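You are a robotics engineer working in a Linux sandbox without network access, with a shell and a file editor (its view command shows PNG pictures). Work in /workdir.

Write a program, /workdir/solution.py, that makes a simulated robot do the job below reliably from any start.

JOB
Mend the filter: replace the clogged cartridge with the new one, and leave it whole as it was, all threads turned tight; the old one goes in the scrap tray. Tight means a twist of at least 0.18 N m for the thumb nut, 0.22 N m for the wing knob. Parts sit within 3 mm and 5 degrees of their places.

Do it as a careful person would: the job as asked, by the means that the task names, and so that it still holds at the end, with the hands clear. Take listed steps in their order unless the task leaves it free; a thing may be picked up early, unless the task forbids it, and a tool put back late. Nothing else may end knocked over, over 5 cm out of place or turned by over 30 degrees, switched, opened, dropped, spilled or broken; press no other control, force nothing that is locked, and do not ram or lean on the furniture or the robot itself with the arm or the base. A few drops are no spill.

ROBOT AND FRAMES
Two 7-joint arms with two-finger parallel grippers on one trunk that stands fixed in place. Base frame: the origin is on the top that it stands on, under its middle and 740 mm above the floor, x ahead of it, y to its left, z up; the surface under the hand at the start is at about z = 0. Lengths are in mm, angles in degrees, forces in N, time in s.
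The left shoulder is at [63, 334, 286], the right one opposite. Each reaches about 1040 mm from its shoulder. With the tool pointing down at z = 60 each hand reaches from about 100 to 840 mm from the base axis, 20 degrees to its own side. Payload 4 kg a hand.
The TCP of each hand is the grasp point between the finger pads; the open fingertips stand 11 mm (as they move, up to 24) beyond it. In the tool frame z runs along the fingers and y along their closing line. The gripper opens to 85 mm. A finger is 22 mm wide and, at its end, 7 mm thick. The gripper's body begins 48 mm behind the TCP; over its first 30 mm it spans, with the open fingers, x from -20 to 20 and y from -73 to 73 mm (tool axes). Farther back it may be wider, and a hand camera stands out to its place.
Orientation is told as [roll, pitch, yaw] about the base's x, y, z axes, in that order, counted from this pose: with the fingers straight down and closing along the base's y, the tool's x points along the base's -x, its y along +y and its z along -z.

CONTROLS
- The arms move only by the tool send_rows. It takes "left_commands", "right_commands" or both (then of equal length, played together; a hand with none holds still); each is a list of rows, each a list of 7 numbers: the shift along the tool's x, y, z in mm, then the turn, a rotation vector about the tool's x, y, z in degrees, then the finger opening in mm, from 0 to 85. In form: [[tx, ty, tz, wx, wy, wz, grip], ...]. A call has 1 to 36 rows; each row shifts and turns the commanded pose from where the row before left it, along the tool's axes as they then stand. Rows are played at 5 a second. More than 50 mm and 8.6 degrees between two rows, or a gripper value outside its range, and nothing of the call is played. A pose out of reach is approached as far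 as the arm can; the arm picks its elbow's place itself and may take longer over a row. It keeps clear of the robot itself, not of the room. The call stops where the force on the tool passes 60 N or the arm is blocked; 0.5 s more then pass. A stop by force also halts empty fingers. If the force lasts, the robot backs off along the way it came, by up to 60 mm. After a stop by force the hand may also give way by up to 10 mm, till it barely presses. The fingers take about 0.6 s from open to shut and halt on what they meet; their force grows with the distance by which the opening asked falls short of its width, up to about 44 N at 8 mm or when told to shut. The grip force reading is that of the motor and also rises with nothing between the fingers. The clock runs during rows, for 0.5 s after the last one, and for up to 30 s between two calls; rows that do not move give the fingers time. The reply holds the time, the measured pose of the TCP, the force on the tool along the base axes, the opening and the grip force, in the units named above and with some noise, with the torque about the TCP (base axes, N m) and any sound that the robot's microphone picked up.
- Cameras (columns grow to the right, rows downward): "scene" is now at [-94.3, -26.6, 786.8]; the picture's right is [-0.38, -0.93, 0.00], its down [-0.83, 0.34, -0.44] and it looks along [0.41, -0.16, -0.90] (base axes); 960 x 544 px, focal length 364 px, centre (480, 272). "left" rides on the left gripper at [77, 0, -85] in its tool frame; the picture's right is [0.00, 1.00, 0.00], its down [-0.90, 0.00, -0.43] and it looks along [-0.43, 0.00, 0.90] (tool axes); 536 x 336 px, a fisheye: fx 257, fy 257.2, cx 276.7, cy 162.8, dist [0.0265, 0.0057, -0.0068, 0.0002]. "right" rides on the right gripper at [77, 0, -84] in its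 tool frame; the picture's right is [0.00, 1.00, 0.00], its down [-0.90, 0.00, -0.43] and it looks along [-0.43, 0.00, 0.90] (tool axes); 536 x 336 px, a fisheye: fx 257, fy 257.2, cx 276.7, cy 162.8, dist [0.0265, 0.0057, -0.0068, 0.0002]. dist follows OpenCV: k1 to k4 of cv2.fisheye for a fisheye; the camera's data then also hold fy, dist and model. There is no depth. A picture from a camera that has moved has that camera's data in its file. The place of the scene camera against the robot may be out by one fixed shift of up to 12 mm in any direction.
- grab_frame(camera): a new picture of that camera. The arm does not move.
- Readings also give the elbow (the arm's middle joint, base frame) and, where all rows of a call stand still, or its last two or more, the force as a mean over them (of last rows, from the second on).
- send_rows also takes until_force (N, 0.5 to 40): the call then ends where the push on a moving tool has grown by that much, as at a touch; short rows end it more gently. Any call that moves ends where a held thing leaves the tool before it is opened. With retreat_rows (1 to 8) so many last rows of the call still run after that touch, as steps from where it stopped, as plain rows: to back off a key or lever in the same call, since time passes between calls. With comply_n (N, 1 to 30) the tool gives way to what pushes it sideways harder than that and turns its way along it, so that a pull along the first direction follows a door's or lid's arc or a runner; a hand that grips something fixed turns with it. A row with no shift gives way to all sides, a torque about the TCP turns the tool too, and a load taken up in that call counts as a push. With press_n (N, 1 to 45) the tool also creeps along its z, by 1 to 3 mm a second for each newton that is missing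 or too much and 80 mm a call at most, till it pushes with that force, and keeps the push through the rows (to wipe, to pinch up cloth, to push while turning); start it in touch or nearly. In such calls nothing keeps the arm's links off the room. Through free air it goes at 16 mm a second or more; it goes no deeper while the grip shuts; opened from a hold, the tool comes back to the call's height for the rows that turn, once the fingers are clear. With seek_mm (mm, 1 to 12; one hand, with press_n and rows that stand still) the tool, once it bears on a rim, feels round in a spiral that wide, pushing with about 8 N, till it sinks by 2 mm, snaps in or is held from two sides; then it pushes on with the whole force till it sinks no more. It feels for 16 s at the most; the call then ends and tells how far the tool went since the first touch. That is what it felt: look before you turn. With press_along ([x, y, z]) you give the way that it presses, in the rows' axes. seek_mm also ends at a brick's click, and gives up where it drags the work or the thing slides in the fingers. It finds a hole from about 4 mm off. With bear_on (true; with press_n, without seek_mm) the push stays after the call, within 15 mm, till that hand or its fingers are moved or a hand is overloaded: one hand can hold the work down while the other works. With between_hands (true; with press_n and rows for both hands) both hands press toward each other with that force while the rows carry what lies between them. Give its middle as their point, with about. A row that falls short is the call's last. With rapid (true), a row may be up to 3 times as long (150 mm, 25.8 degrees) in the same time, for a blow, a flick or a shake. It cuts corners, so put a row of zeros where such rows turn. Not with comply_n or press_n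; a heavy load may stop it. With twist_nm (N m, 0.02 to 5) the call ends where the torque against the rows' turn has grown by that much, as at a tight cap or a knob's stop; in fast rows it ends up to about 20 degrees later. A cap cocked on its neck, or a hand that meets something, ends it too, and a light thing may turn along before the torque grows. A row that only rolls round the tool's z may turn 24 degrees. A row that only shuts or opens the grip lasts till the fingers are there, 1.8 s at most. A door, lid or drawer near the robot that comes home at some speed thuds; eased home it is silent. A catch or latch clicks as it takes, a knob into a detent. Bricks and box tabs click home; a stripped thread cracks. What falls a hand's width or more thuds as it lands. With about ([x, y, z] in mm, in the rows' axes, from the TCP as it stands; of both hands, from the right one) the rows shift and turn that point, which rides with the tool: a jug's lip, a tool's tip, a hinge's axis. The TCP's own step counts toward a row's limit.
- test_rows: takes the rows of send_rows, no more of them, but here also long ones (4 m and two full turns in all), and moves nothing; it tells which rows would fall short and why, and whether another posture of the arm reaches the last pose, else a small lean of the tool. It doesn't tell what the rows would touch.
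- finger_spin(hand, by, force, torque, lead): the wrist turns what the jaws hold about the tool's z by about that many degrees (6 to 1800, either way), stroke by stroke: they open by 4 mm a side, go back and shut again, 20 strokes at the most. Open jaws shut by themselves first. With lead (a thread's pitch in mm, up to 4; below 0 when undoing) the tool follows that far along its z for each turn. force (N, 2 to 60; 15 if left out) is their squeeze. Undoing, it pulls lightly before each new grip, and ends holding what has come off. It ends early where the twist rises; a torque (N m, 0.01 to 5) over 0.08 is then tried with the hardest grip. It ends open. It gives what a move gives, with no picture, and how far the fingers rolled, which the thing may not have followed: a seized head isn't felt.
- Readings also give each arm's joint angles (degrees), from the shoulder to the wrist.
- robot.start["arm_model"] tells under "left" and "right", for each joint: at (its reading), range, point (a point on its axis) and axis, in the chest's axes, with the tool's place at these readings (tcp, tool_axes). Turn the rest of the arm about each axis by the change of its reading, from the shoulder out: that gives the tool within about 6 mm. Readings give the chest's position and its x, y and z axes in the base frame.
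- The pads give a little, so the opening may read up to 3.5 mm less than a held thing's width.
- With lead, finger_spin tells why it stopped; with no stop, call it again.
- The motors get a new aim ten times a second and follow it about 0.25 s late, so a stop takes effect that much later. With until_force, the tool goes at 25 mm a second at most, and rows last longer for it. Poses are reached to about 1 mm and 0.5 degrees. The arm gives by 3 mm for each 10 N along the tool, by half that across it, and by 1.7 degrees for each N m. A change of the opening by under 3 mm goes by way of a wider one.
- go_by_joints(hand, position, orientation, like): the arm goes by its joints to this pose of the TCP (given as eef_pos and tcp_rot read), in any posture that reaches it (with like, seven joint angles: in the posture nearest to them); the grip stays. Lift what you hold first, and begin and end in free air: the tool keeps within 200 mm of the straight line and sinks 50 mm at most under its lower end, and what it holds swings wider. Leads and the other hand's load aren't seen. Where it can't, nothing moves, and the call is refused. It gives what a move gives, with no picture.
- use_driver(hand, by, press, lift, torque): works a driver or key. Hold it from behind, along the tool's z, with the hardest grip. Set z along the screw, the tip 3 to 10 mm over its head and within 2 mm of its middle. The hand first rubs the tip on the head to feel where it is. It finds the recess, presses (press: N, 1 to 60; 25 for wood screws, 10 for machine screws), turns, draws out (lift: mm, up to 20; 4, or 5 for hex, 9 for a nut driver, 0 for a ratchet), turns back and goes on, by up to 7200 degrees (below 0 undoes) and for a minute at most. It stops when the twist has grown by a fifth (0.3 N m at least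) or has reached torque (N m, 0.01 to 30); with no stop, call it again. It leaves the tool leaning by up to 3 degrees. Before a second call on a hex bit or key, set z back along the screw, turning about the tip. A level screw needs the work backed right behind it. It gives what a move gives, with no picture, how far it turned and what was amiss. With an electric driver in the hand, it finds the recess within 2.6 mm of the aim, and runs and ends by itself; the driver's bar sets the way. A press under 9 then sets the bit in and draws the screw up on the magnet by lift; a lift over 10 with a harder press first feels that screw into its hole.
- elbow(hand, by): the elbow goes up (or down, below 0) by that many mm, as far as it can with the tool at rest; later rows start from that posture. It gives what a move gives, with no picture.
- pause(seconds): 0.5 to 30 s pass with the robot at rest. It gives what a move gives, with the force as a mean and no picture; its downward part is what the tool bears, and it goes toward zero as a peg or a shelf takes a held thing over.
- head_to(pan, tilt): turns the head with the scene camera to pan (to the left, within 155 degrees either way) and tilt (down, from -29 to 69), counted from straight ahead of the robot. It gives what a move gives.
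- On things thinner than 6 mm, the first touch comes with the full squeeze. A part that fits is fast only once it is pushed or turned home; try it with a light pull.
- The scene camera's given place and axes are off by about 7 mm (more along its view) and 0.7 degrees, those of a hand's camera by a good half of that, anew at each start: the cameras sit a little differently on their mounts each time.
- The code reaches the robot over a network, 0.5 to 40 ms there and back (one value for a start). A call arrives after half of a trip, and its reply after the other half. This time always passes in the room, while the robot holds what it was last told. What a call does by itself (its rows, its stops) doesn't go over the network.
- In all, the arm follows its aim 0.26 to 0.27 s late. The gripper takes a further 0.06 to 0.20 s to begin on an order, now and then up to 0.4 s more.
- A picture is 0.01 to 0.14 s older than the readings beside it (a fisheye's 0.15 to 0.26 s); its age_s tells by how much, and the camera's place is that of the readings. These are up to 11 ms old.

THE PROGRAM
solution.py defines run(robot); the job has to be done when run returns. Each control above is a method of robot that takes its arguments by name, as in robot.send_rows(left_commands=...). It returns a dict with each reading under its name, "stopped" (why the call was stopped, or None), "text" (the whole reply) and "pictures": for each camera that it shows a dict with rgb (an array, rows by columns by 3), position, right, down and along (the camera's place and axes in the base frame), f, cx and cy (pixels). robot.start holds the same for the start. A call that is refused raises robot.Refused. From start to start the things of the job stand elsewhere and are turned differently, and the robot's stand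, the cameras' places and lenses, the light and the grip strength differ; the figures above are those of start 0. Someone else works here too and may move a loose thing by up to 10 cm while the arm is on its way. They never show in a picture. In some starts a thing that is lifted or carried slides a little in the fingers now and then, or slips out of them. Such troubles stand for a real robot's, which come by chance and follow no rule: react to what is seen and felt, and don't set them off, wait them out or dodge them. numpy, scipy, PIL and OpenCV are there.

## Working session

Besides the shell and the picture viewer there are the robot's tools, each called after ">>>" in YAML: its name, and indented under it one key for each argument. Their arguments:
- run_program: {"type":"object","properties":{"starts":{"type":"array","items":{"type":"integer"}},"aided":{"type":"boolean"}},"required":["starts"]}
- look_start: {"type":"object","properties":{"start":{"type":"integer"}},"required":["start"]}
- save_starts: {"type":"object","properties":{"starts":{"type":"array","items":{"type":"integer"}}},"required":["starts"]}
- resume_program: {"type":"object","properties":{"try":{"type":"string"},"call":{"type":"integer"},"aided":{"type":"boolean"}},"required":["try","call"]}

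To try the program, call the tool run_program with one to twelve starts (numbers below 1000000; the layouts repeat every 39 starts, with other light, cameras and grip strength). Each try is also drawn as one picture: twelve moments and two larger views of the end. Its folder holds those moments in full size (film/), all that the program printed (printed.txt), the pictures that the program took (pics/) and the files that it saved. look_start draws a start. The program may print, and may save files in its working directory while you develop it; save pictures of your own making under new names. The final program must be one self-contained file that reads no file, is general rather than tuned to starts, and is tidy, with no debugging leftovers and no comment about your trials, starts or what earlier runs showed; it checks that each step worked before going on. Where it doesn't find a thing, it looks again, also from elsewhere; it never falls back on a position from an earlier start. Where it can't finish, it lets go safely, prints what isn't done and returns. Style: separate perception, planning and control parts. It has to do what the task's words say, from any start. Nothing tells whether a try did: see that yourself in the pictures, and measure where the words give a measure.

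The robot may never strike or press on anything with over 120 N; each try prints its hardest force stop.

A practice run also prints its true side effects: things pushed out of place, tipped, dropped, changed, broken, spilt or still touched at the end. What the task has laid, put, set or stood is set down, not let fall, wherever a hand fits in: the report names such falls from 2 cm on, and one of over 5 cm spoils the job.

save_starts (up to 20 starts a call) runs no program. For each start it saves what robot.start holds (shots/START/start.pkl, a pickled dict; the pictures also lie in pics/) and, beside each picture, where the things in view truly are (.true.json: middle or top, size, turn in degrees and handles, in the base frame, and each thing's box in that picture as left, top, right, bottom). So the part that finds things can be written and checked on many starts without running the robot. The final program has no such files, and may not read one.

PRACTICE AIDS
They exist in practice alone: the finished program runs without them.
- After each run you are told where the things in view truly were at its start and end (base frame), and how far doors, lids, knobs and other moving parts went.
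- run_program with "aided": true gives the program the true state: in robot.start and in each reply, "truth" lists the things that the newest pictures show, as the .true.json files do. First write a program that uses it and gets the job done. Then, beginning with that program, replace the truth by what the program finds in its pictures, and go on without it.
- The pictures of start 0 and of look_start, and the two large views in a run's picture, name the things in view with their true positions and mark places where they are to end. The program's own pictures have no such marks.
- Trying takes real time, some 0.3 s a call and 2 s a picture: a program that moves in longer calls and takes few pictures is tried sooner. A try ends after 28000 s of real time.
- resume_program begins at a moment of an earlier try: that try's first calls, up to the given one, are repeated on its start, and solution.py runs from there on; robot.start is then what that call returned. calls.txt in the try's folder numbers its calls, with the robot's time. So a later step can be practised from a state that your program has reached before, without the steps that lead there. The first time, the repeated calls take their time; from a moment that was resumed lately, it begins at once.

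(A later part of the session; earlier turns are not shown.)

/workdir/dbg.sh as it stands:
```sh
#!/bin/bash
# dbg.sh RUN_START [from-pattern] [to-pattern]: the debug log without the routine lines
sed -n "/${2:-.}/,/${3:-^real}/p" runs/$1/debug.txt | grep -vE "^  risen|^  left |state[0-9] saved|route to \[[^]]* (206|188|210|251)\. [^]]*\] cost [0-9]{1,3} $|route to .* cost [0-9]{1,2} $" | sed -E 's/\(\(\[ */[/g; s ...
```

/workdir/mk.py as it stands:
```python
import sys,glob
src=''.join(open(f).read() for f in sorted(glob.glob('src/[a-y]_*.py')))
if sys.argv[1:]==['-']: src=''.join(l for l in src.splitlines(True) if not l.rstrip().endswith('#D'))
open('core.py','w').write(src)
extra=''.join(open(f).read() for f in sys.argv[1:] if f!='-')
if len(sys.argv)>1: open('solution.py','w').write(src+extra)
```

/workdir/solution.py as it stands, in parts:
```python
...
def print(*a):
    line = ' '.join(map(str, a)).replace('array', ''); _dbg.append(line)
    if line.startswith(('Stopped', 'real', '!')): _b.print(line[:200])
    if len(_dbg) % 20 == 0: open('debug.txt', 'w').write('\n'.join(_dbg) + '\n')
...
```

```bash
cd /workdir; for s in 162 163 164 165 166 167 168 169 170 171 172 173; do grep -E "route to .* cost [0-9]{4}|new posture|no safe|fell short|stopped on|slipped|caught|off aim|do not hold" runs/056_start$s/debug.txt | cut -c1-110 | sed "s/^/$s /"; done; echo; cat runs/05[456]*/debug.txt | grep -E "^  tight" | awk '{print $2}' | sort | uniq -c; cat runs/05[456]*/debug.txt | grep -E "^  tight" | awk '{print $3,$5,$7}' | sort -k3,3n -k2,2n | tr '\n' ';'; echo; W=150 ./dbg.sh 056_start165 | head -60
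```

```text
164   new posture for cost 1123
164   new posture for cost 1637
164   the thumb nut slipped from the fingers
164   the thumb nut slipped from the fingers
164   the bowl slipped from the fingers
168   the thumb nut slipped from the fingers
168     [call 175] left off aim 8.8 mm 1.0 deg, 8 rows, q [  6.   31.3 -19.  134.  -39.4  37.5 147.1]
169     [call 167] left off aim 7.5 mm 0.5 deg, 15 rows, q [ 15.4  48.7 -29.4 101.  -25.2  33.6 106.2]
170   the thumb nut slipped from the fingers
170   the wing knob slipped from the fingers
171   route to [ 171. -170.   31.   15.   35.] cost 2254 [ 92. 196. 196. 196. 181. 106.  99. 105. 111. 111. 111. 1
172   the bowl slipped from the fingers
173   the bowl slipped from the fingers

     12 False
     70 True
0.69 32 18.5;0.66 54 18.5;0.61 50 18.6;0.54 49 18.7;0.72 62 18.7;0.72 62 18.7;0.62 2 18.8;0.61 22 18.8;0.57 23 18.8;0.63 23 18.8;0.68 30 18.8;0.67 32 18.8;0.67 32 18.8;0.72 33 18.8;0.76 37 18.8;0.49 51 18.8;0.58 51 18.8;0.58 52 18.8;0.68 54 18.8;0.73 56 18.8;0.62 57 18.8;0.62 61 18.8;0.80 61 18.8;0.68 66 18.8;0.49 1 18.9;0.64 23 18.9;0.59 25 18.9;0.75 37 18.9;0.67 34 19.0;0.71 33 19.2;0.69 38 19.2;0.70 66 19.2;0.71 66 19.2;0.76 66 19.2;0.69 33 19.3;0.84 35 19.3;0.71 39 19.3;0.49 10 19.4;0.67 21 19.7;0.25 0 23.3;0.44 2 23.4;0.47 2 23.4;0.47 3 23.4;0.37 5 23.4;0.25 1 23.5;0.47 3 23.5;0.47 4 23.5;0.47 5 23.5;0.42 20 23.5;0.28 0 23.6;0.32 1 23.6;0.37 2 23.6;0.42 3 23.6;0.47 3 23.6;0.47 4 23.6;0.47 4 23.6;0.46 2 23.7;0.47 2 23.7;0.47 3 23.7;0.47 5 23.7;0.47 48 23.7;0.43 4 23.8;0.47 4 23.8;0.47 4 23.8;0.35 0 23.9;0.39 2 23.9;0.47 4 23.9;0.30 0 24.0;0.32 2 24.0;0.47 3 24.0;0.25 0 24.1;0.47 4 24.1;0.44 2 24.2;0.26 -0 24.4;0.47 66 25.3;0.25 66 25.5;0.47 66 25.5;0.47 66 25.5;0.36 66 25.7;0.47 66 25.7;0.47 66 25.7;0.46 66 25.8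;
find the filter (0 s)
 scene: scrap tray [140. 146.] 0.88
 scene: new cartridge [ 318. -128.] 0.83
 filter [ 184.3 -199.7] knob 89.9 mount [ 0.2 -0.3 -9.8 -0.2 0.3 -0. ] 0.90
 scene: scrap tray [138. 126.] 0.88
 scene: new cartridge [ 316. -148.] 0.83
take off the wing knob (53 s)
 [call 59 t=170.4] in hand wing knob: off [ 0.7 -0.2 -0.6] tilt 1 tcp z 188.9 gap 19.5
 route to [ 242. -40. 27. -255. 0.] cost 42
take off the bowl (184 s)
 [call 77 t=199.1] in hand filter bowl: off [ 0.4 -0.8 0.1] tilt 0 tcp z 156.9 gap 33.0
 route to [ 392. -26. 99. -240. 0.] cost 10
take off the thumb nut (214 s)
 [call 119 t=319.8] in hand thumb nut: off [-1.4 -0.3 -0. ] tilt 1 tcp z 152.5 gap 23.6
 route to [ 325. -251. 29. -300. 0.] cost 51
put the clogged cartridge in the scrap tray (335 s)
 find: scrap tray [129.6 120.4] 0.96
 [call 140 t=362.8] in hand clogged cartridge: off [ 0.1 -0.5 0.5] tilt 0 tcp z 93.0 gap 56.5
 route to [130. 120. 31. -0. 35.] cost 144
 find: scrap tray [129.7 121. ] 0.95
fit the new cartridge (386 s)
 route to [ 316. -148. 27. 215. 35.] cost 275 
 hand: new cartridge [[308.2, -149. ], 0.98), [308.2, -149. ], 0.98)]
 hand: new cartridge [[308.2, -149.2], 0.86), [308.2, -149.2], 0.85)]
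 route to [ 184. -200. 62. -315. 35.] cost 77
 [call 165 t=412.7] in hand new cartridge: off [-1.2 -0.4 3.3] tilt 1 tcp z 108.0 gap 55.9
 new cartridge stops 3.7 over its place
 new cartridge stops 2.7 over its place
 inspect: new cartridge [[185., -200., 55.], 0, 0.88), [185., -200., 55.], 0, 0.87)
turn the thumb nut tight (477 s)
 hand: thumb nut [[326.7, -250.4], 0.94), [326.7, -250.4], 0.94)]
 hand: thumb nut [[326.2, -250.6], 0.96), [326.2, -250.6], 0.95)]
 route to [ 184. -200. 112. -240. 0.] cost 9
 [call 204 t=510.3] in hand thumb nut: off [ 1.2 0.4 -0.3] tilt 0 tcp z 75.2 gap 25.1
 thumb nut stops -0.5 over its place
 tight True 0.25 after 1 gap 23.5 [-0. 0.1 -0.1]
fit the bowl (621 s)
 hand: bowl [[391.6, -26.9], 0.88), [391.6, -26.9], 0.87)]
 hand: bowl [[391.8, -26.4], 0.88), [391.8, -26.4], 0.87)]
 route to [ 184. -201. 127. 90. 0.] cost 9
 [call 254 t=643.3] in hand filter bowl: off [ 1.8 -0.7 0.2] tilt 0 tcp z 144.9 gap 32.9
 bowl stops 33.7 over its place
 [call 262 send_rows] stopped=stopped in row 4 (left hand): it sank and bears again, or is held from two sides;  heard=None []
 bowl stops -0.4 over its place
turn the wing knob tight (667 s)
 hand: wing knob [[241.6, -39.4], 0.81), [241.5, -39.4], 0.81)]
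 hand: wing knob [[241.9, -39.9], 0.84), [241.9, -39.9], 0.84)]
 route to [ 184. -200. 149. -270. 0.] cost 7
 [call 280 t=686.5] in hand wing knob: off [-0.1 0.1 -0.6] tilt 0 tcp z 88.1 gap 19.9
 wing knob stops -0.9 over its place
 tight False 0.71 after 66 gap 19.2 [-0.1 -0.1 0.5]
 tight True 0.49 after 1 gap 18.9 [0. 0. 0.1]
draw back (812 s)
real time 1004 calls 323 clock 819.3 slips 0 seeks 1
```

```bash
cd /workdir && python3 mk.py - && cmp solution.py solution_v6.py && diff solution_v5.py solution.py; grep -nE "#D|open\(|pickle|truth|import " solution.py; python3 -m pyflakes solution.py 2>&1 | head; python3 -c "import ast;ast.parse(open('solution.py').read());print('ok')"
```

```text
588a589,601
> class ScenePicture(Picture):
>     """A picture of the scene camera, in which balls stand for the robot."""
> 
>     def __init__(self, view, balls):
>         self.balls = balls + [0, 0, 0, 8]
>         super().__init__(view, view.behind(self.balls))
> 
>     def correct(self, shift):
>         """Moves the camera's place by its measured error, and masks the robot as seen from there too."""
>         self.view.position += shift
>         self.hidden |= self.view.behind(self.balls)
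> 
> 
841a855,860
> def tray_approaches(part, tray):
>     """Poses that set a part down in the tray, and their penalties. Square to its walls the fingers have most room."""
>     poses = approaches([*tray.xy, TRAY_FLOOR + part.grip], TRAY_LEANS, tray.yaw)
>     return poses, 8 * np.abs(poses[:, 4] - part.lean) + 10 * np.abs(wrap(poses[:, 3] - tray.yaw, TRAY.period))
> 
> 
879c898
<     CRAMPED = 600.0     # a route that costs more is taken slowly
---
>     CRAMPED = 600.0     # a route that costs more calls for a new posture, and is taken slowly
1140c1159,1161
<         if abs(self.kinematics.elbow_swing(self.joints[None])[0]) > 80 and abs(self.joints[6]) < 130:
---
>         """With the tool at rest, brings up an elbow that has swung aside. Tells whether it moved."""
>         swung = abs(self.kinematics.elbow_swing(self.joints[None])[0]) > 80
>         if swung:
1141a1163
>         return swung
1174,1175c1196
<         balls = np.vstack([stand_balls(), *(hand.balls() for hand in self.hands)])
<         return Picture(view, view.behind(balls + [0, 0, 0, 8]))
---
>         return ScenePicture(view, np.vstack([stand_balls(), *(hand.balls() for hand in self.hands)]))
1215,1216c1236,1238
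<         """Does what comes next for the part, wherever it has got to, till it is where it belongs."""
<         hand, world = self.hand, self.world
---
>         """Does what comes next for the part, wherever it has got to, till it is where it belongs.
>         If the arm finds no way with it, it sets the part down, to take it anew in another posture."""
>         hand, world, hindered = self.hand, self.world, False
1219c1241,1244
<                 if hand.holding:
---
>                 if hand.holding and hindered:
>                     self.park(part)
>                     hand.stand_up()
>                 elif hand.holding:
1230a1256
>                 hindered = False
1237a1264
>                 hindered = True
1270c1297
<         if not hand.holding:
---
>         if not hand.holding and abs(hand.joints[6]) < 130:
1273,1274c1300,1301
<         if cost > Planner.RISKY and not hand.holding and hand.stand_up():
<             route, cost = self.planner.route(hand.joints, hand.pose, ends, without, penalties)
---
>         if cost > Planner.CRAMPED and (hand.raise_elbow() if hand.holding else hand.stand_up()):
>             route, cost = self.planner.route(hand.joints, hand.pose, ends, without, penalties, hand.load())
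1319c1346
<         self.scene.view.position += world.filter.origin - found.origin
---
>         self.scene.correct(world.filter.origin - found.origin)
1381,1382c1408,1410
<         """Finds a thing that stands on the table, from where it is thought to be or from the filter."""
<         world = self.world
---
>         """Finds a thing that stands on the table, from where it is thought to be or from the filter.
>         Where the table is not known to be free, two pictures from different sides have to agree."""
>         world, doubtful = self.world, []
1385c1413
<             finder = Finder(part, [picture], world.things(part))
---
>             finder, eye = Finder(part, [picture], world.things(part)), picture.view.position
1388c1416,1417
<                 if world.may_rest_at(place.origin * [1, 1, 0]) or self.stands_free(part, place):
---
>                 agreed = any(place.apart(other)[0] < 4 and np.linalg.norm(eye - at) > 120 for other, at in doubtful)
>                 if agreed or world.may_rest_at(place.origin * [1, 1, 0]) or self.stands_free(part, place):
1390a1420
>                 doubtful.append((place, eye))
1517,1519c1547,1548
<         tray = world.places[TRAY]
<         ends = approaches([*tray.xy, TRAY_FLOOR + part.grip], TRAY_LEANS, tray.yaw, TRAY.period)
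<         pose = self.go_over(ends, without=(TRAY,))
---
>         ends, penalties = tray_approaches(part, world.places[TRAY])
>         pose = self.go_over(ends, without=(TRAY,), penalties=penalties)
7:import contextlib
8:import itertools
9:from dataclasses import dataclass
11:import cv2
12:import numpy as np
13:from scipy import ndimage
14:from scipy.optimize import least_squares
15:from scipy.spatial.transform import Rotation
python3.13: No module named pyflakes
ok
```

>>> run_program:
  starts: [4035,4036,4038,4039,4040,4042,4043,4044,4046,4047,4048,4032]

```text
start 4035: the program ran to its end; ended at 750 s after 298 calls; force stops 0; side effects: none; picture: runs/057_start4035/film.png
truly, at the start (base frame, mm): new cartridge middle [696.0, 39.0, 20.0], turned 172.0 degrees; filter bowl middle [600.0, -85.0, 72.0], turned 0.0 degrees; thumb nut middle [600.0, -85.0, 84.0], turned 0.0 degrees; wing knob middle [600.0, -85.0, 128.0], turned 0.0 degrees; clogged cartridge middle [600.0, -85.0, 55.0], turned 0.0 degrees; scrap tray top [920.0, -30.0, 4.0], turned 0.0 degrees; leaflet middle [610.0, 235.0, 133.0], turned -14.0 degrees
truly, at the end (base frame, mm): new cartridge middle [600.0, -84.0, 55.0], turned 176.0 degrees; filter bowl middle [600.0, -85.0, 72.0], turned 0.0 degrees; thumb nut middle [600.0, -85.0, 84.0], turned -25.0 degrees; wing knob middle [600.0, -85.0, 128.0], turned -8.0 degrees; clogged cartridge middle [921.0, -31.0, 24.0], turned 30.0 degrees; scrap tray top [920.0, -30.0, 4.0], turned 0.0 degrees
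find the filter (0 s)
take off the wing knob (52 s)
take off the bowl (186 s)
take off the thumb nut (217 s)
put the clogged cartridge in the scrap tray (341 s)
fit the new cartridge (392 s)
turn the thumb nut tight (423 s)
fit the bowl (562 s)
turn the wing knob tight (598 s)
draw back (742 s)

start 4036: the program ran to its end; ended at 711 s after 298 calls; force stops 0; side effects: none; picture: runs/057_start4036/film.png
truly, at the start (base frame, mm): new cartridge middle [210.0, -118.0, 20.0], turned 80.0 degrees; filter bowl middle [265.0, 50.0, 72.0], turned -90.0 degrees; thumb nut middle [265.0, 50.0, 84.0], turned -90.0 degrees; wing knob middle [265.0, 50.0, 128.0], turned -90.0 degrees; clogged cartridge middle [265.0, 50.0, 55.0], turned -90.0 degrees; scrap tray top [320.0, -270.0, 4.0], turned -90.0 degrees; leaflet middle [625.0, -83.0, 133.0], turned -88.0 degrees; scrap tray middle [320.0, -270.0, 20.0], turned -90.0 degrees
truly, at the end (base frame, mm): new cartridge middle [265.0, 50.0, 55.0], turned 89.0 degrees; filter bowl middle [264.0, 50.0, 72.0], turned -75.0 degrees; thumb nut middle [265.0, 50.0, 84.0], turned -116.0 degrees; wing knob middle [265.0, 50.0, 128.0], turned -91.0 degrees; clogged cartridge middle [318.0, -271.0, 24.0], turned 105.0 degrees; scrap tray top [320.0, -270.0, 4.0], turned -90.0 degrees
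find the filter (0 s)
take off the wing knob (49 s)
take off the bowl (175 s)
take off the thumb nut (202 s)
put the clogged cartridge in the scrap tray (320 s)
fit the new cartridge (374 s)
turn the thumb nut tight (407 s)
fit the bowl (533 s)
turn the wing knob tight (568 s)
draw back (703 s)

start 4038: the program ran to its end; ended at 716 s after 290 calls; force stops 0; side effects: none; picture: runs/057_start4038/film.png
truly, at the start (base frame, mm): new cartridge middle [634.0, 53.0, 20.0], turned -37.0 degrees; filter bowl middle [600.0, -85.0, 72.0], turned 0.0 degrees; thumb nut middle [600.0, -85.0, 84.0], turned 0.0 degrees; wing knob middle [600.0, -85.0, 128.0], turned 0.0 degrees; clogged cartridge middle [600.0, -85.0, 55.0], turned 0.0 degrees; scrap tray top [863.0, -62.0, 4.0], turned 103.0 degrees; leaflet middle [643.0, 299.0, 133.0], turned -13.0 degrees
truly, at the end (base frame, mm): new cartridge middle [600.0, -85.0, 55.0], turned -14.0 degrees; filter bowl middle [599.0, -85.0, 72.0], turned 0.0 degrees; thumb nut middle [600.0, -85.0, 84.0], turned -10.0 degrees; wing knob middle [600.0, -85.0, 128.0], turned -19.0 degrees; clogged cartridge middle [863.0, -62.0, 24.0], turned 43.0 degrees; scrap tray top [863.0, -62.0, 4.0], turned 103.0 degrees
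find the filter (0 s)
take off the wing knob (50 s)
take off the bowl (176 s)
take off the thumb nut (204 s)
put the clogged cartridge in the scrap tray (321 s)
fit the new cartridge (367 s)
turn the thumb nut tight (403 s)
fit the bowl (540 s)
turn the wing knob tight (571 s)
draw back (708 s)

start 4039: the program ran to its end; ended at 1347 s after 524 calls; force stops 0; side effects: none; picture: runs/057_start4039/film.png
truly, at the start (base frame, mm): new cartridge middle [223.0, -70.0, 20.0], turned 77.0 degrees; filter bowl middle [215.0, 50.0, 72.0], turned -90.0 degrees; thumb nut middle [215.0, 50.0, 84.0], turned -90.0 degrees; wing knob middle [215.0, 50.0, 128.0], turned -90.0 degrees; clogged cartridge middle [215.0, 50.0, 55.0], turned -90.0 degrees; scrap tray top [270.0, -270.0, 4.0], turned -90.0 degrees; leaflet middle [534.0, 113.0, 133.0], turned -95.0 degrees; scrap tray middle [270.0, -270.0, 20.0], turned -90.0 degrees
truly, at the end (base frame, mm): new cartridge middle [215.0, 49.0, 55.0], turned 87.0 degrees; filter bowl middle [214.0, 50.0, 72.0], turned 157.0 degrees; thumb nut middle [215.0, 50.0, 84.0], turned -68.0 degrees; wing knob middle [215.0, 50.0, 128.0], turned -156.0 degrees; clogged cartridge middle [271.0, -271.0, 24.0], turned -105.0 degrees; scrap tray top [270.0, -270.0, 4.0], turned -90.0 degrees
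find the filter (0 s)
take off the wing knob (51 s)
take off the bowl (181 s)
  the bowl slipped from the fingers
  the bowl slipped from the fingers
  the bowl slipped from the fingers
take off the thumb nut (699 s)
put the clogged cartridge in the scrap tray (828 s)
fit the new cartridge (876 s)
turn the thumb nut tight (912 s)
  the thumb nut slipped from the fingers
fit the bowl (1164 s)
turn the wing knob tight (1203 s)
draw back (1340 s)

start 4040: the program ran to its end; ended at 710 s after 294 calls; force stops 0; side effects: none; picture: runs/057_start4040/film.png
truly, at the start (base frame, mm): new cartridge middle [192.0, -214.0, 20.0], turned 49.0 degrees; filter bowl middle [215.0, -50.0, 72.0], turned -90.0 degrees; thumb nut middle [215.0, -50.0, 84.0], turned -90.0 degrees; wing knob middle [215.0, -50.0, 128.0], turned -90.0 degrees; clogged cartridge middle [215.0, -50.0, 55.0], turned -90.0 degrees; scrap tray top [270.0, -370.0, 4.0], turned -90.0 degrees; leaflet middle [554.0, 83.0, 133.0], turned -83.0 degrees; scrap tray middle [270.0, -370.0, 20.0], turned -90.0 degrees
truly, at the end (base frame, mm): new cartridge middle [214.0, -50.0, 55.0], turned 38.0 degrees; filter bowl middle [214.0, -49.0, 72.0], turned -89.0 degrees; thumb nut middle [215.0, -50.0, 84.0], turned -128.0 degrees; wing knob middle [215.0, -50.0, 128.0], turned -101.0 degrees; clogged cartridge middle [270.0, -369.0, 24.0], turned -45.0 degrees; scrap tray top [270.0, -370.0, 4.0], turned -90.0 degrees
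find the filter (0 s)
take off the wing knob (50 s)
take off the bowl (174 s)
take off the thumb nut (204 s)
put the clogged cartridge in the scrap tray (322 s)
fit the new cartridge (370 s)
turn the thumb nut tight (407 s)
fit the bowl (533 s)
turn the wing knob tight (565 s)
draw back (702 s)

start 4042: the program ran to its end; ended at 934 s after 366 calls; force stops 0; side effects: none; picture: runs/057_start4042/film.png
truly, at the start (base frame, mm): new cartridge middle [727.0, -98.0, 20.0], turned 33.0 degrees; filter bowl middle [600.0, -85.0, 72.0], turned 0.0 degrees; thumb nut middle [600.0, -85.0, 84.0], turned 0.0 degrees; wing knob middle [600.0, -85.0, 128.0], turned 0.0 degrees; clogged cartridge middle [600.0, -85.0, 55.0], turned 0.0 degrees; scrap tray top [866.0, -68.0, 4.0], turned 171.0 degrees
truly, at the end (base frame, mm): new cartridge middle [600.0, -86.0, 55.0], turned 77.0 degrees; filter bowl middle [600.0, -86.0, 72.0], turned -166.0 degrees; thumb nut middle [600.0, -85.0, 84.0], turned -162.0 degrees; wing knob middle [600.0, -85.0, 128.0], turned -56.0 degrees; clogged cartridge middle [865.0, -69.0, 24.0], turned -10.0 degrees; scrap tray top [866.0, -68.0, 4.0], turned 171.0 degrees
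find the filter (0 s)
take off the wing knob (60 s)
take off the bowl (195 s)
take off the thumb nut (223 s)
  the thumb nut slipped from the fingers
put the clogged cartridge in the scrap tray (430 s)
fit the new cartridge (479 s)
turn the thumb nut tight (513 s)
fit the bowl (667 s)
  the bowl slipped from the fingers
turn the wing knob tight (768 s)
draw back (926 s)

start 4043: the program ran to its end; ended at 761 s after 299 calls; force stops 0; side effects: none; picture: runs/057_start4043/film.png
truly, at the start (base frame, mm): new cartridge middle [259.0, 99.0, 20.0], turned -23.0 degrees; filter bowl middle [115.0, 150.0, 72.0], turned -90.0 degrees; thumb nut middle [115.0, 150.0, 84.0], turned -90.0 degrees; wing knob middle [115.0, 150.0, 128.0], turned -90.0 degrees; clogged cartridge middle [115.0, 150.0, 55.0], turned -90.0 degrees; scrap tray top [170.0, -170.0, 4.0], turned -90.0 degrees; leaflet middle [470.0, 168.0, 133.0], turned -80.0 degrees; scrap tray middle [170.0, -170.0, 20.0], turned -90.0 degrees
truly, at the end (base frame, mm): new cartridge middle [115.0, 151.0, 55.0], turned -80.0 degrees; filter bowl middle [114.0, 150.0, 72.0], turned 120.0 degrees; thumb nut middle [115.0, 150.0, 84.0], turned -66.0 degrees; wing knob middle [115.0, 150.0, 128.0], turned -151.0 degrees; clogged cartridge middle [168.0, -172.0, 24.0], turned -45.0 degrees; scrap tray top [170.0, -170.0, 4.0], turned -90.0 degrees
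find the filter (0 s)
take off the wing knob (52 s)
take off the bowl (178 s)
take off the thumb nut (207 s)
put the clogged cartridge in the scrap tray (333 s)
fit the new cartridge (383 s)
turn the thumb nut tight (434 s)
fit the bowl (572 s)
turn the wing knob tight (608 s)
draw back (753 s)

start 4044: the program ran to its end; ended at 716 s after 292 calls; force stops 0; side effects: none; picture: runs/057_start4044/film.png
truly, at the start (base frame, mm): new cartridge middle [261.0, -125.0, 20.0], turned -166.0 degrees; filter bowl middle [215.0, 50.0, 72.0], turned -90.0 degrees; thumb nut middle [215.0, 50.0, 84.0], turned -90.0 degrees; wing knob middle [215.0, 50.0, 128.0], turned -90.0 degrees; clogged cartridge middle [215.0, 50.0, 55.0], turned -90.0 degrees; scrap tray top [270.0, -270.0, 4.0], turned -90.0 degrees; leaflet middle [639.0, 58.0, 133.0], turned -91.0 degrees; scrap tray middle [270.0, -270.0, 20.0], turned -90.0 degrees
truly, at the end (base frame, mm): new cartridge middle [215.0, 51.0, 55.0], turned 174.0 degrees; filter bowl middle [215.0, 51.0, 72.0], turned -107.0 degrees; thumb nut middle [215.0, 50.0, 84.0], turned -101.0 degrees; wing knob middle [215.0, 50.0, 128.0], turned -97.0 degrees; clogged cartridge middle [270.0, -269.0, 24.0], turned 30.0 degrees; scrap tray top [270.0, -270.0, 4.0], turned -90.0 degrees
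find the filter (0 s)
take off the wing knob (50 s)
take off the bowl (173 s)
take off the thumb nut (203 s)
put the clogged cartridge in the scrap tray (319 s)
fit the new cartridge (378 s)
turn the thumb nut tight (415 s)
fit the bowl (540 s)
turn the wing knob tight (575 s)
draw back (708 s)

start 4046: the program ran to its end; ended at 736 s after 297 calls; force stops 0; side effects: none; picture: runs/057_start4046/film.png
truly, at the start (base frame, mm): new cartridge middle [705.0, -204.0, 20.0], turned -93.0 degrees; filter bowl middle [600.0, -85.0, 72.0], turned 0.0 degrees; thumb nut middle [600.0, -85.0, 84.0], turned 0.0 degrees; wing knob middle [600.0, -85.0, 128.0], turned 0.0 degrees; clogged cartridge middle [600.0, -85.0, 55.0], turned 0.0 degrees; scrap tray top [920.0, -30.0, 4.0], turned 0.0 degrees; leaflet middle [481.0, 234.0, 133.0], turned -16.0 degrees
truly, at the end (base frame, mm): new cartridge middle [600.0, -86.0, 55.0], turned -91.0 degrees; filter bowl middle [601.0, -86.0, 72.0], turned 0.0 degrees; thumb nut middle [600.0, -85.0, 84.0], turned -27.0 degrees; wing knob middle [600.0, -85.0, 128.0], turned -27.0 degrees; clogged cartridge middle [923.0, -32.0, 24.0], turned 30.0 degrees; scrap tray top [920.0, -30.0, 4.0], turned 0.0 degrees
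find the filter (0 s)
take off the wing knob (51 s)
take off the bowl (182 s)
take off the thumb nut (210 s)
put the clogged cartridge in the scrap tray (329 s)
fit the new cartridge (376 s)
turn the thumb nut tight (409 s)
fit the bowl (540 s)
turn the wing knob tight (577 s)
draw back (729 s)

start 4047: the program ran to its end; ended at 714 s after 276 calls; force stops 0; side effects: none; picture: runs/057_start4047/film.png
truly, at the start (base frame, mm): new cartridge middle [376.0, 131.0, 20.0], turned 22.0 degrees; filter bowl middle [265.0, 50.0, 72.0], turned -90.0 degrees; thumb nut middle [265.0, 50.0, 84.0], turned -90.0 degrees; wing knob middle [265.0, 50.0, 128.0], turned -90.0 degrees; clogged cartridge middle [265.0, 50.0, 55.0], turned -90.0 degrees; scrap tray top [279.0, -173.0, 4.0], turned 166.0 degrees; scrap tray middle [279.0, -173.0, 20.0], turned 166.0 degrees; leaflet middle [663.0, -43.0, 133.0], turned -79.0 degrees
truly, at the end (base frame, mm): new cartridge middle [266.0, 50.0, 55.0], turned 21.0 degrees; filter bowl middle [265.0, 50.0, 72.0], turned -136.0 degrees; thumb nut middle [265.0, 50.0, 84.0], turned -128.0 degrees; wing knob middle [265.0, 50.0, 128.0], turned -72.0 degrees; clogged cartridge middle [281.0, -172.0, 24.0], turned -165.0 degrees; scrap tray top [279.0, -173.0, 4.0], turned 166.0 degrees
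find the filter (0 s)
take off the wing knob (49 s)
take off the bowl (172 s)
take off the thumb nut (200 s)
put the clogged cartridge in the scrap tray (315 s)
fit the new cartridge (364 s)
turn the thumb nut tight (398 s)
fit the bowl (534 s)
turn the wing knob tight (567 s)
draw back (706 s)

start 4048: the program ran to its end; ended at 763 s after 300 calls; force stops 0; side effects: none; picture: runs/057_start4048/film.png
truly, at the start (base frame, mm): new cartridge middle [727.0, -284.0, 20.0], turned -24.0 degrees; filter bowl middle [600.0, -85.0, 72.0], turned 0.0 degrees; thumb nut middle [600.0, -85.0, 84.0], turned 0.0 degrees; wing knob middle [600.0, -85.0, 128.0], turned 0.0 degrees; clogged cartridge middle [600.0, -85.0, 55.0], turned 0.0 degrees; scrap tray top [920.0, -30.0, 4.0], turned 0.0 degrees; leaflet middle [621.0, 239.0, 133.0], turned 21.0 degrees
truly, at the end (base frame, mm): new cartridge middle [601.0, -86.0, 55.0], turned -9.0 degrees; filter bowl middle [601.0, -85.0, 72.0], turned 0.0 degrees; thumb nut middle [600.0, -85.0, 84.0], turned -40.0 degrees; wing knob middle [600.0, -85.0, 128.0], turned -17.0 degrees; clogged cartridge middle [921.0, -32.0, 24.0], turned -135.0 degrees; scrap tray top [920.0, -30.0, 4.0], turned 0.0 degrees
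find the filter (0 s)
take off the wing knob (50 s)
take off the bowl (177 s)
take off the thumb nut (208 s)
put the clogged cartridge in the scrap tray (326 s)
fit the new cartridge (379 s)
turn the thumb nut tight (411 s)
fit the bowl (578 s)
turn the wing knob tight (614 s)
draw back (756 s)

start 4032: the program ran to its end; ended at 755 s after 299 calls; force stops 0; side effects: none; picture: runs/057_start4032/film.png
truly, at the start (base frame, mm): new cartridge middle [202.0, -28.0, 20.0], turned -132.0 degrees; filter bowl middle [115.0, 150.0, 72.0], turned -90.0 degrees; thumb nut middle [115.0, 150.0, 84.0], turned -90.0 degrees; wing knob middle [115.0, 150.0, 128.0], turned -90.0 degrees; clogged cartridge middle [115.0, 150.0, 55.0], turned -90.0 degrees; scrap tray top [170.0, -170.0, 4.0], turned -90.0 degrees; leaflet middle [424.0, 239.0, 133.0], turned -87.0 degrees; scrap tray middle [170.0, -170.0, 20.0], turned -90.0 degrees
truly, at the end (base frame, mm): new cartridge middle [116.0, 150.0, 55.0], turned -165.0 degrees; filter bowl middle [114.0, 150.0, 72.0], turned 180.0 degrees; thumb nut middle [115.0, 150.0, 84.0], turned -69.0 degrees; wing knob middle [115.0, 150.0, 128.0], turned -96.0 degrees; clogged cartridge middle [172.0, -170.0, 24.0], turned -135.0 degrees; scrap tray top [170.0, -170.0, 4.0], turned -90.0 degrees
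find the filter (0 s)
take off the wing knob (51 s)
take off the bowl (186 s)
take off the thumb nut (219 s)
put the clogged cartridge in the scrap tray (342 s)
fit the new cartridge (404 s)
turn the thumb nut tight (437 s)
fit the bowl (570 s)
turn the wing knob tight (605 s)
draw back (749 s)
```

```bash
cd /workdir; cmp solution.py solution_v6.py && cmp solution.py runs/057_start4039/solution.py && echo same; ls runs/057_start4039/pics | grep png | tr '\n' ' '
```

```text
same
000_left.png 000_right.png 000_scene.png 006_scene.png 011_right.png 016_right.png 020_right.png 023_right.png 029_right.png 109_right.png 113_right.png 116_right.png 121_right.png 124_right.png 153_right.png 157_right.png 160_right.png 177_right.png 180_right.png 183_right.png 207_right.png 210_right.png 214_right.png 234_right.png 238_right.png 242_right.png 264_right.png 267_right.png 272_right.png 343_right.png 364_right.png 368_right.png 372_right.png 394_right.png 399_right.png 415_right.png 418_right.png 422_right.png 449_right.png 453_right.png 504_right.png 508_right.png 528_right.png 531_right.png 
```

View /workdir/runs/057_start4039/film.png

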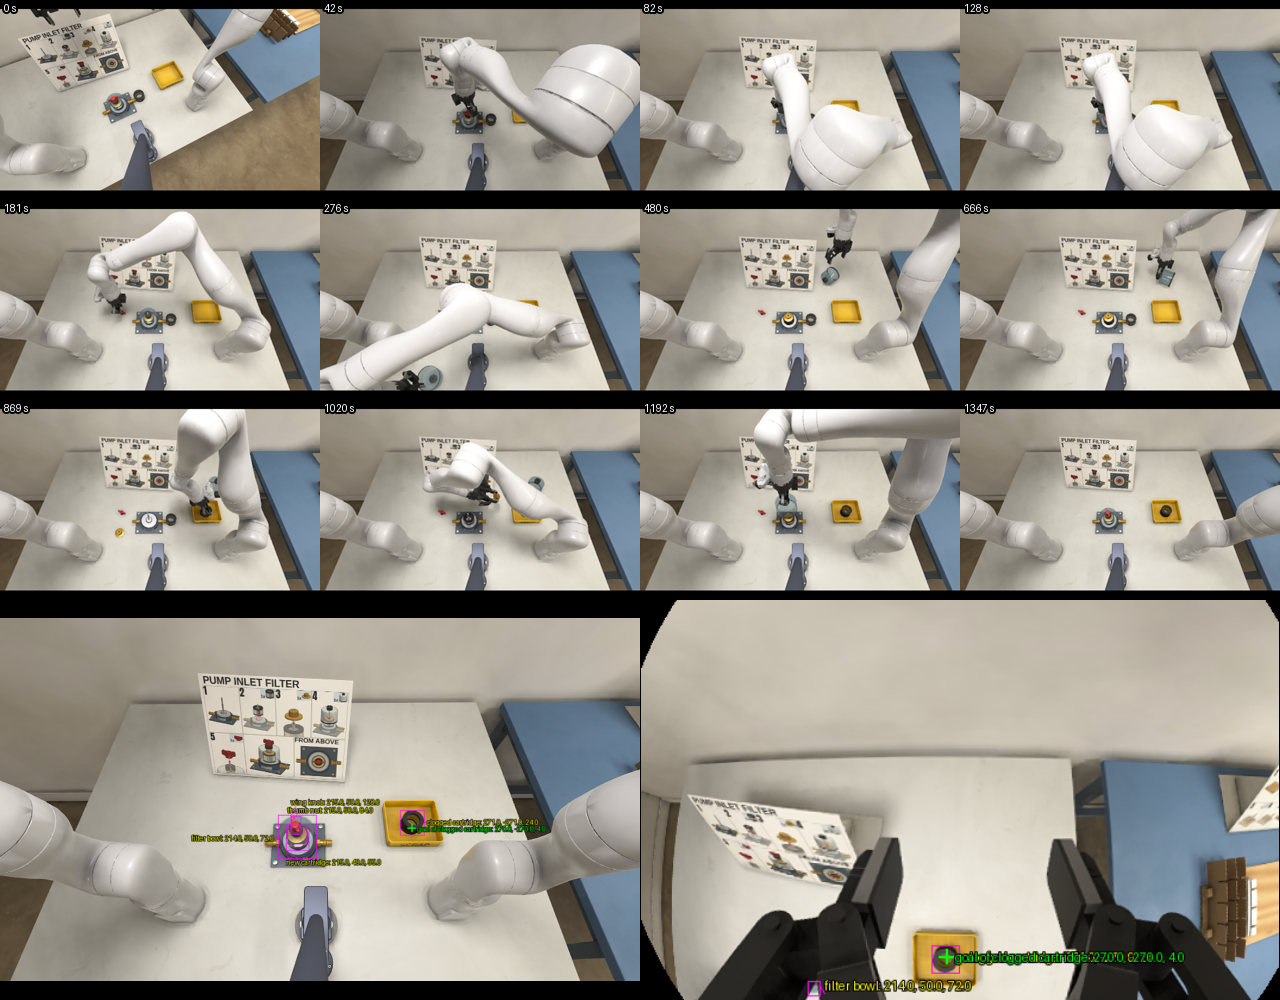

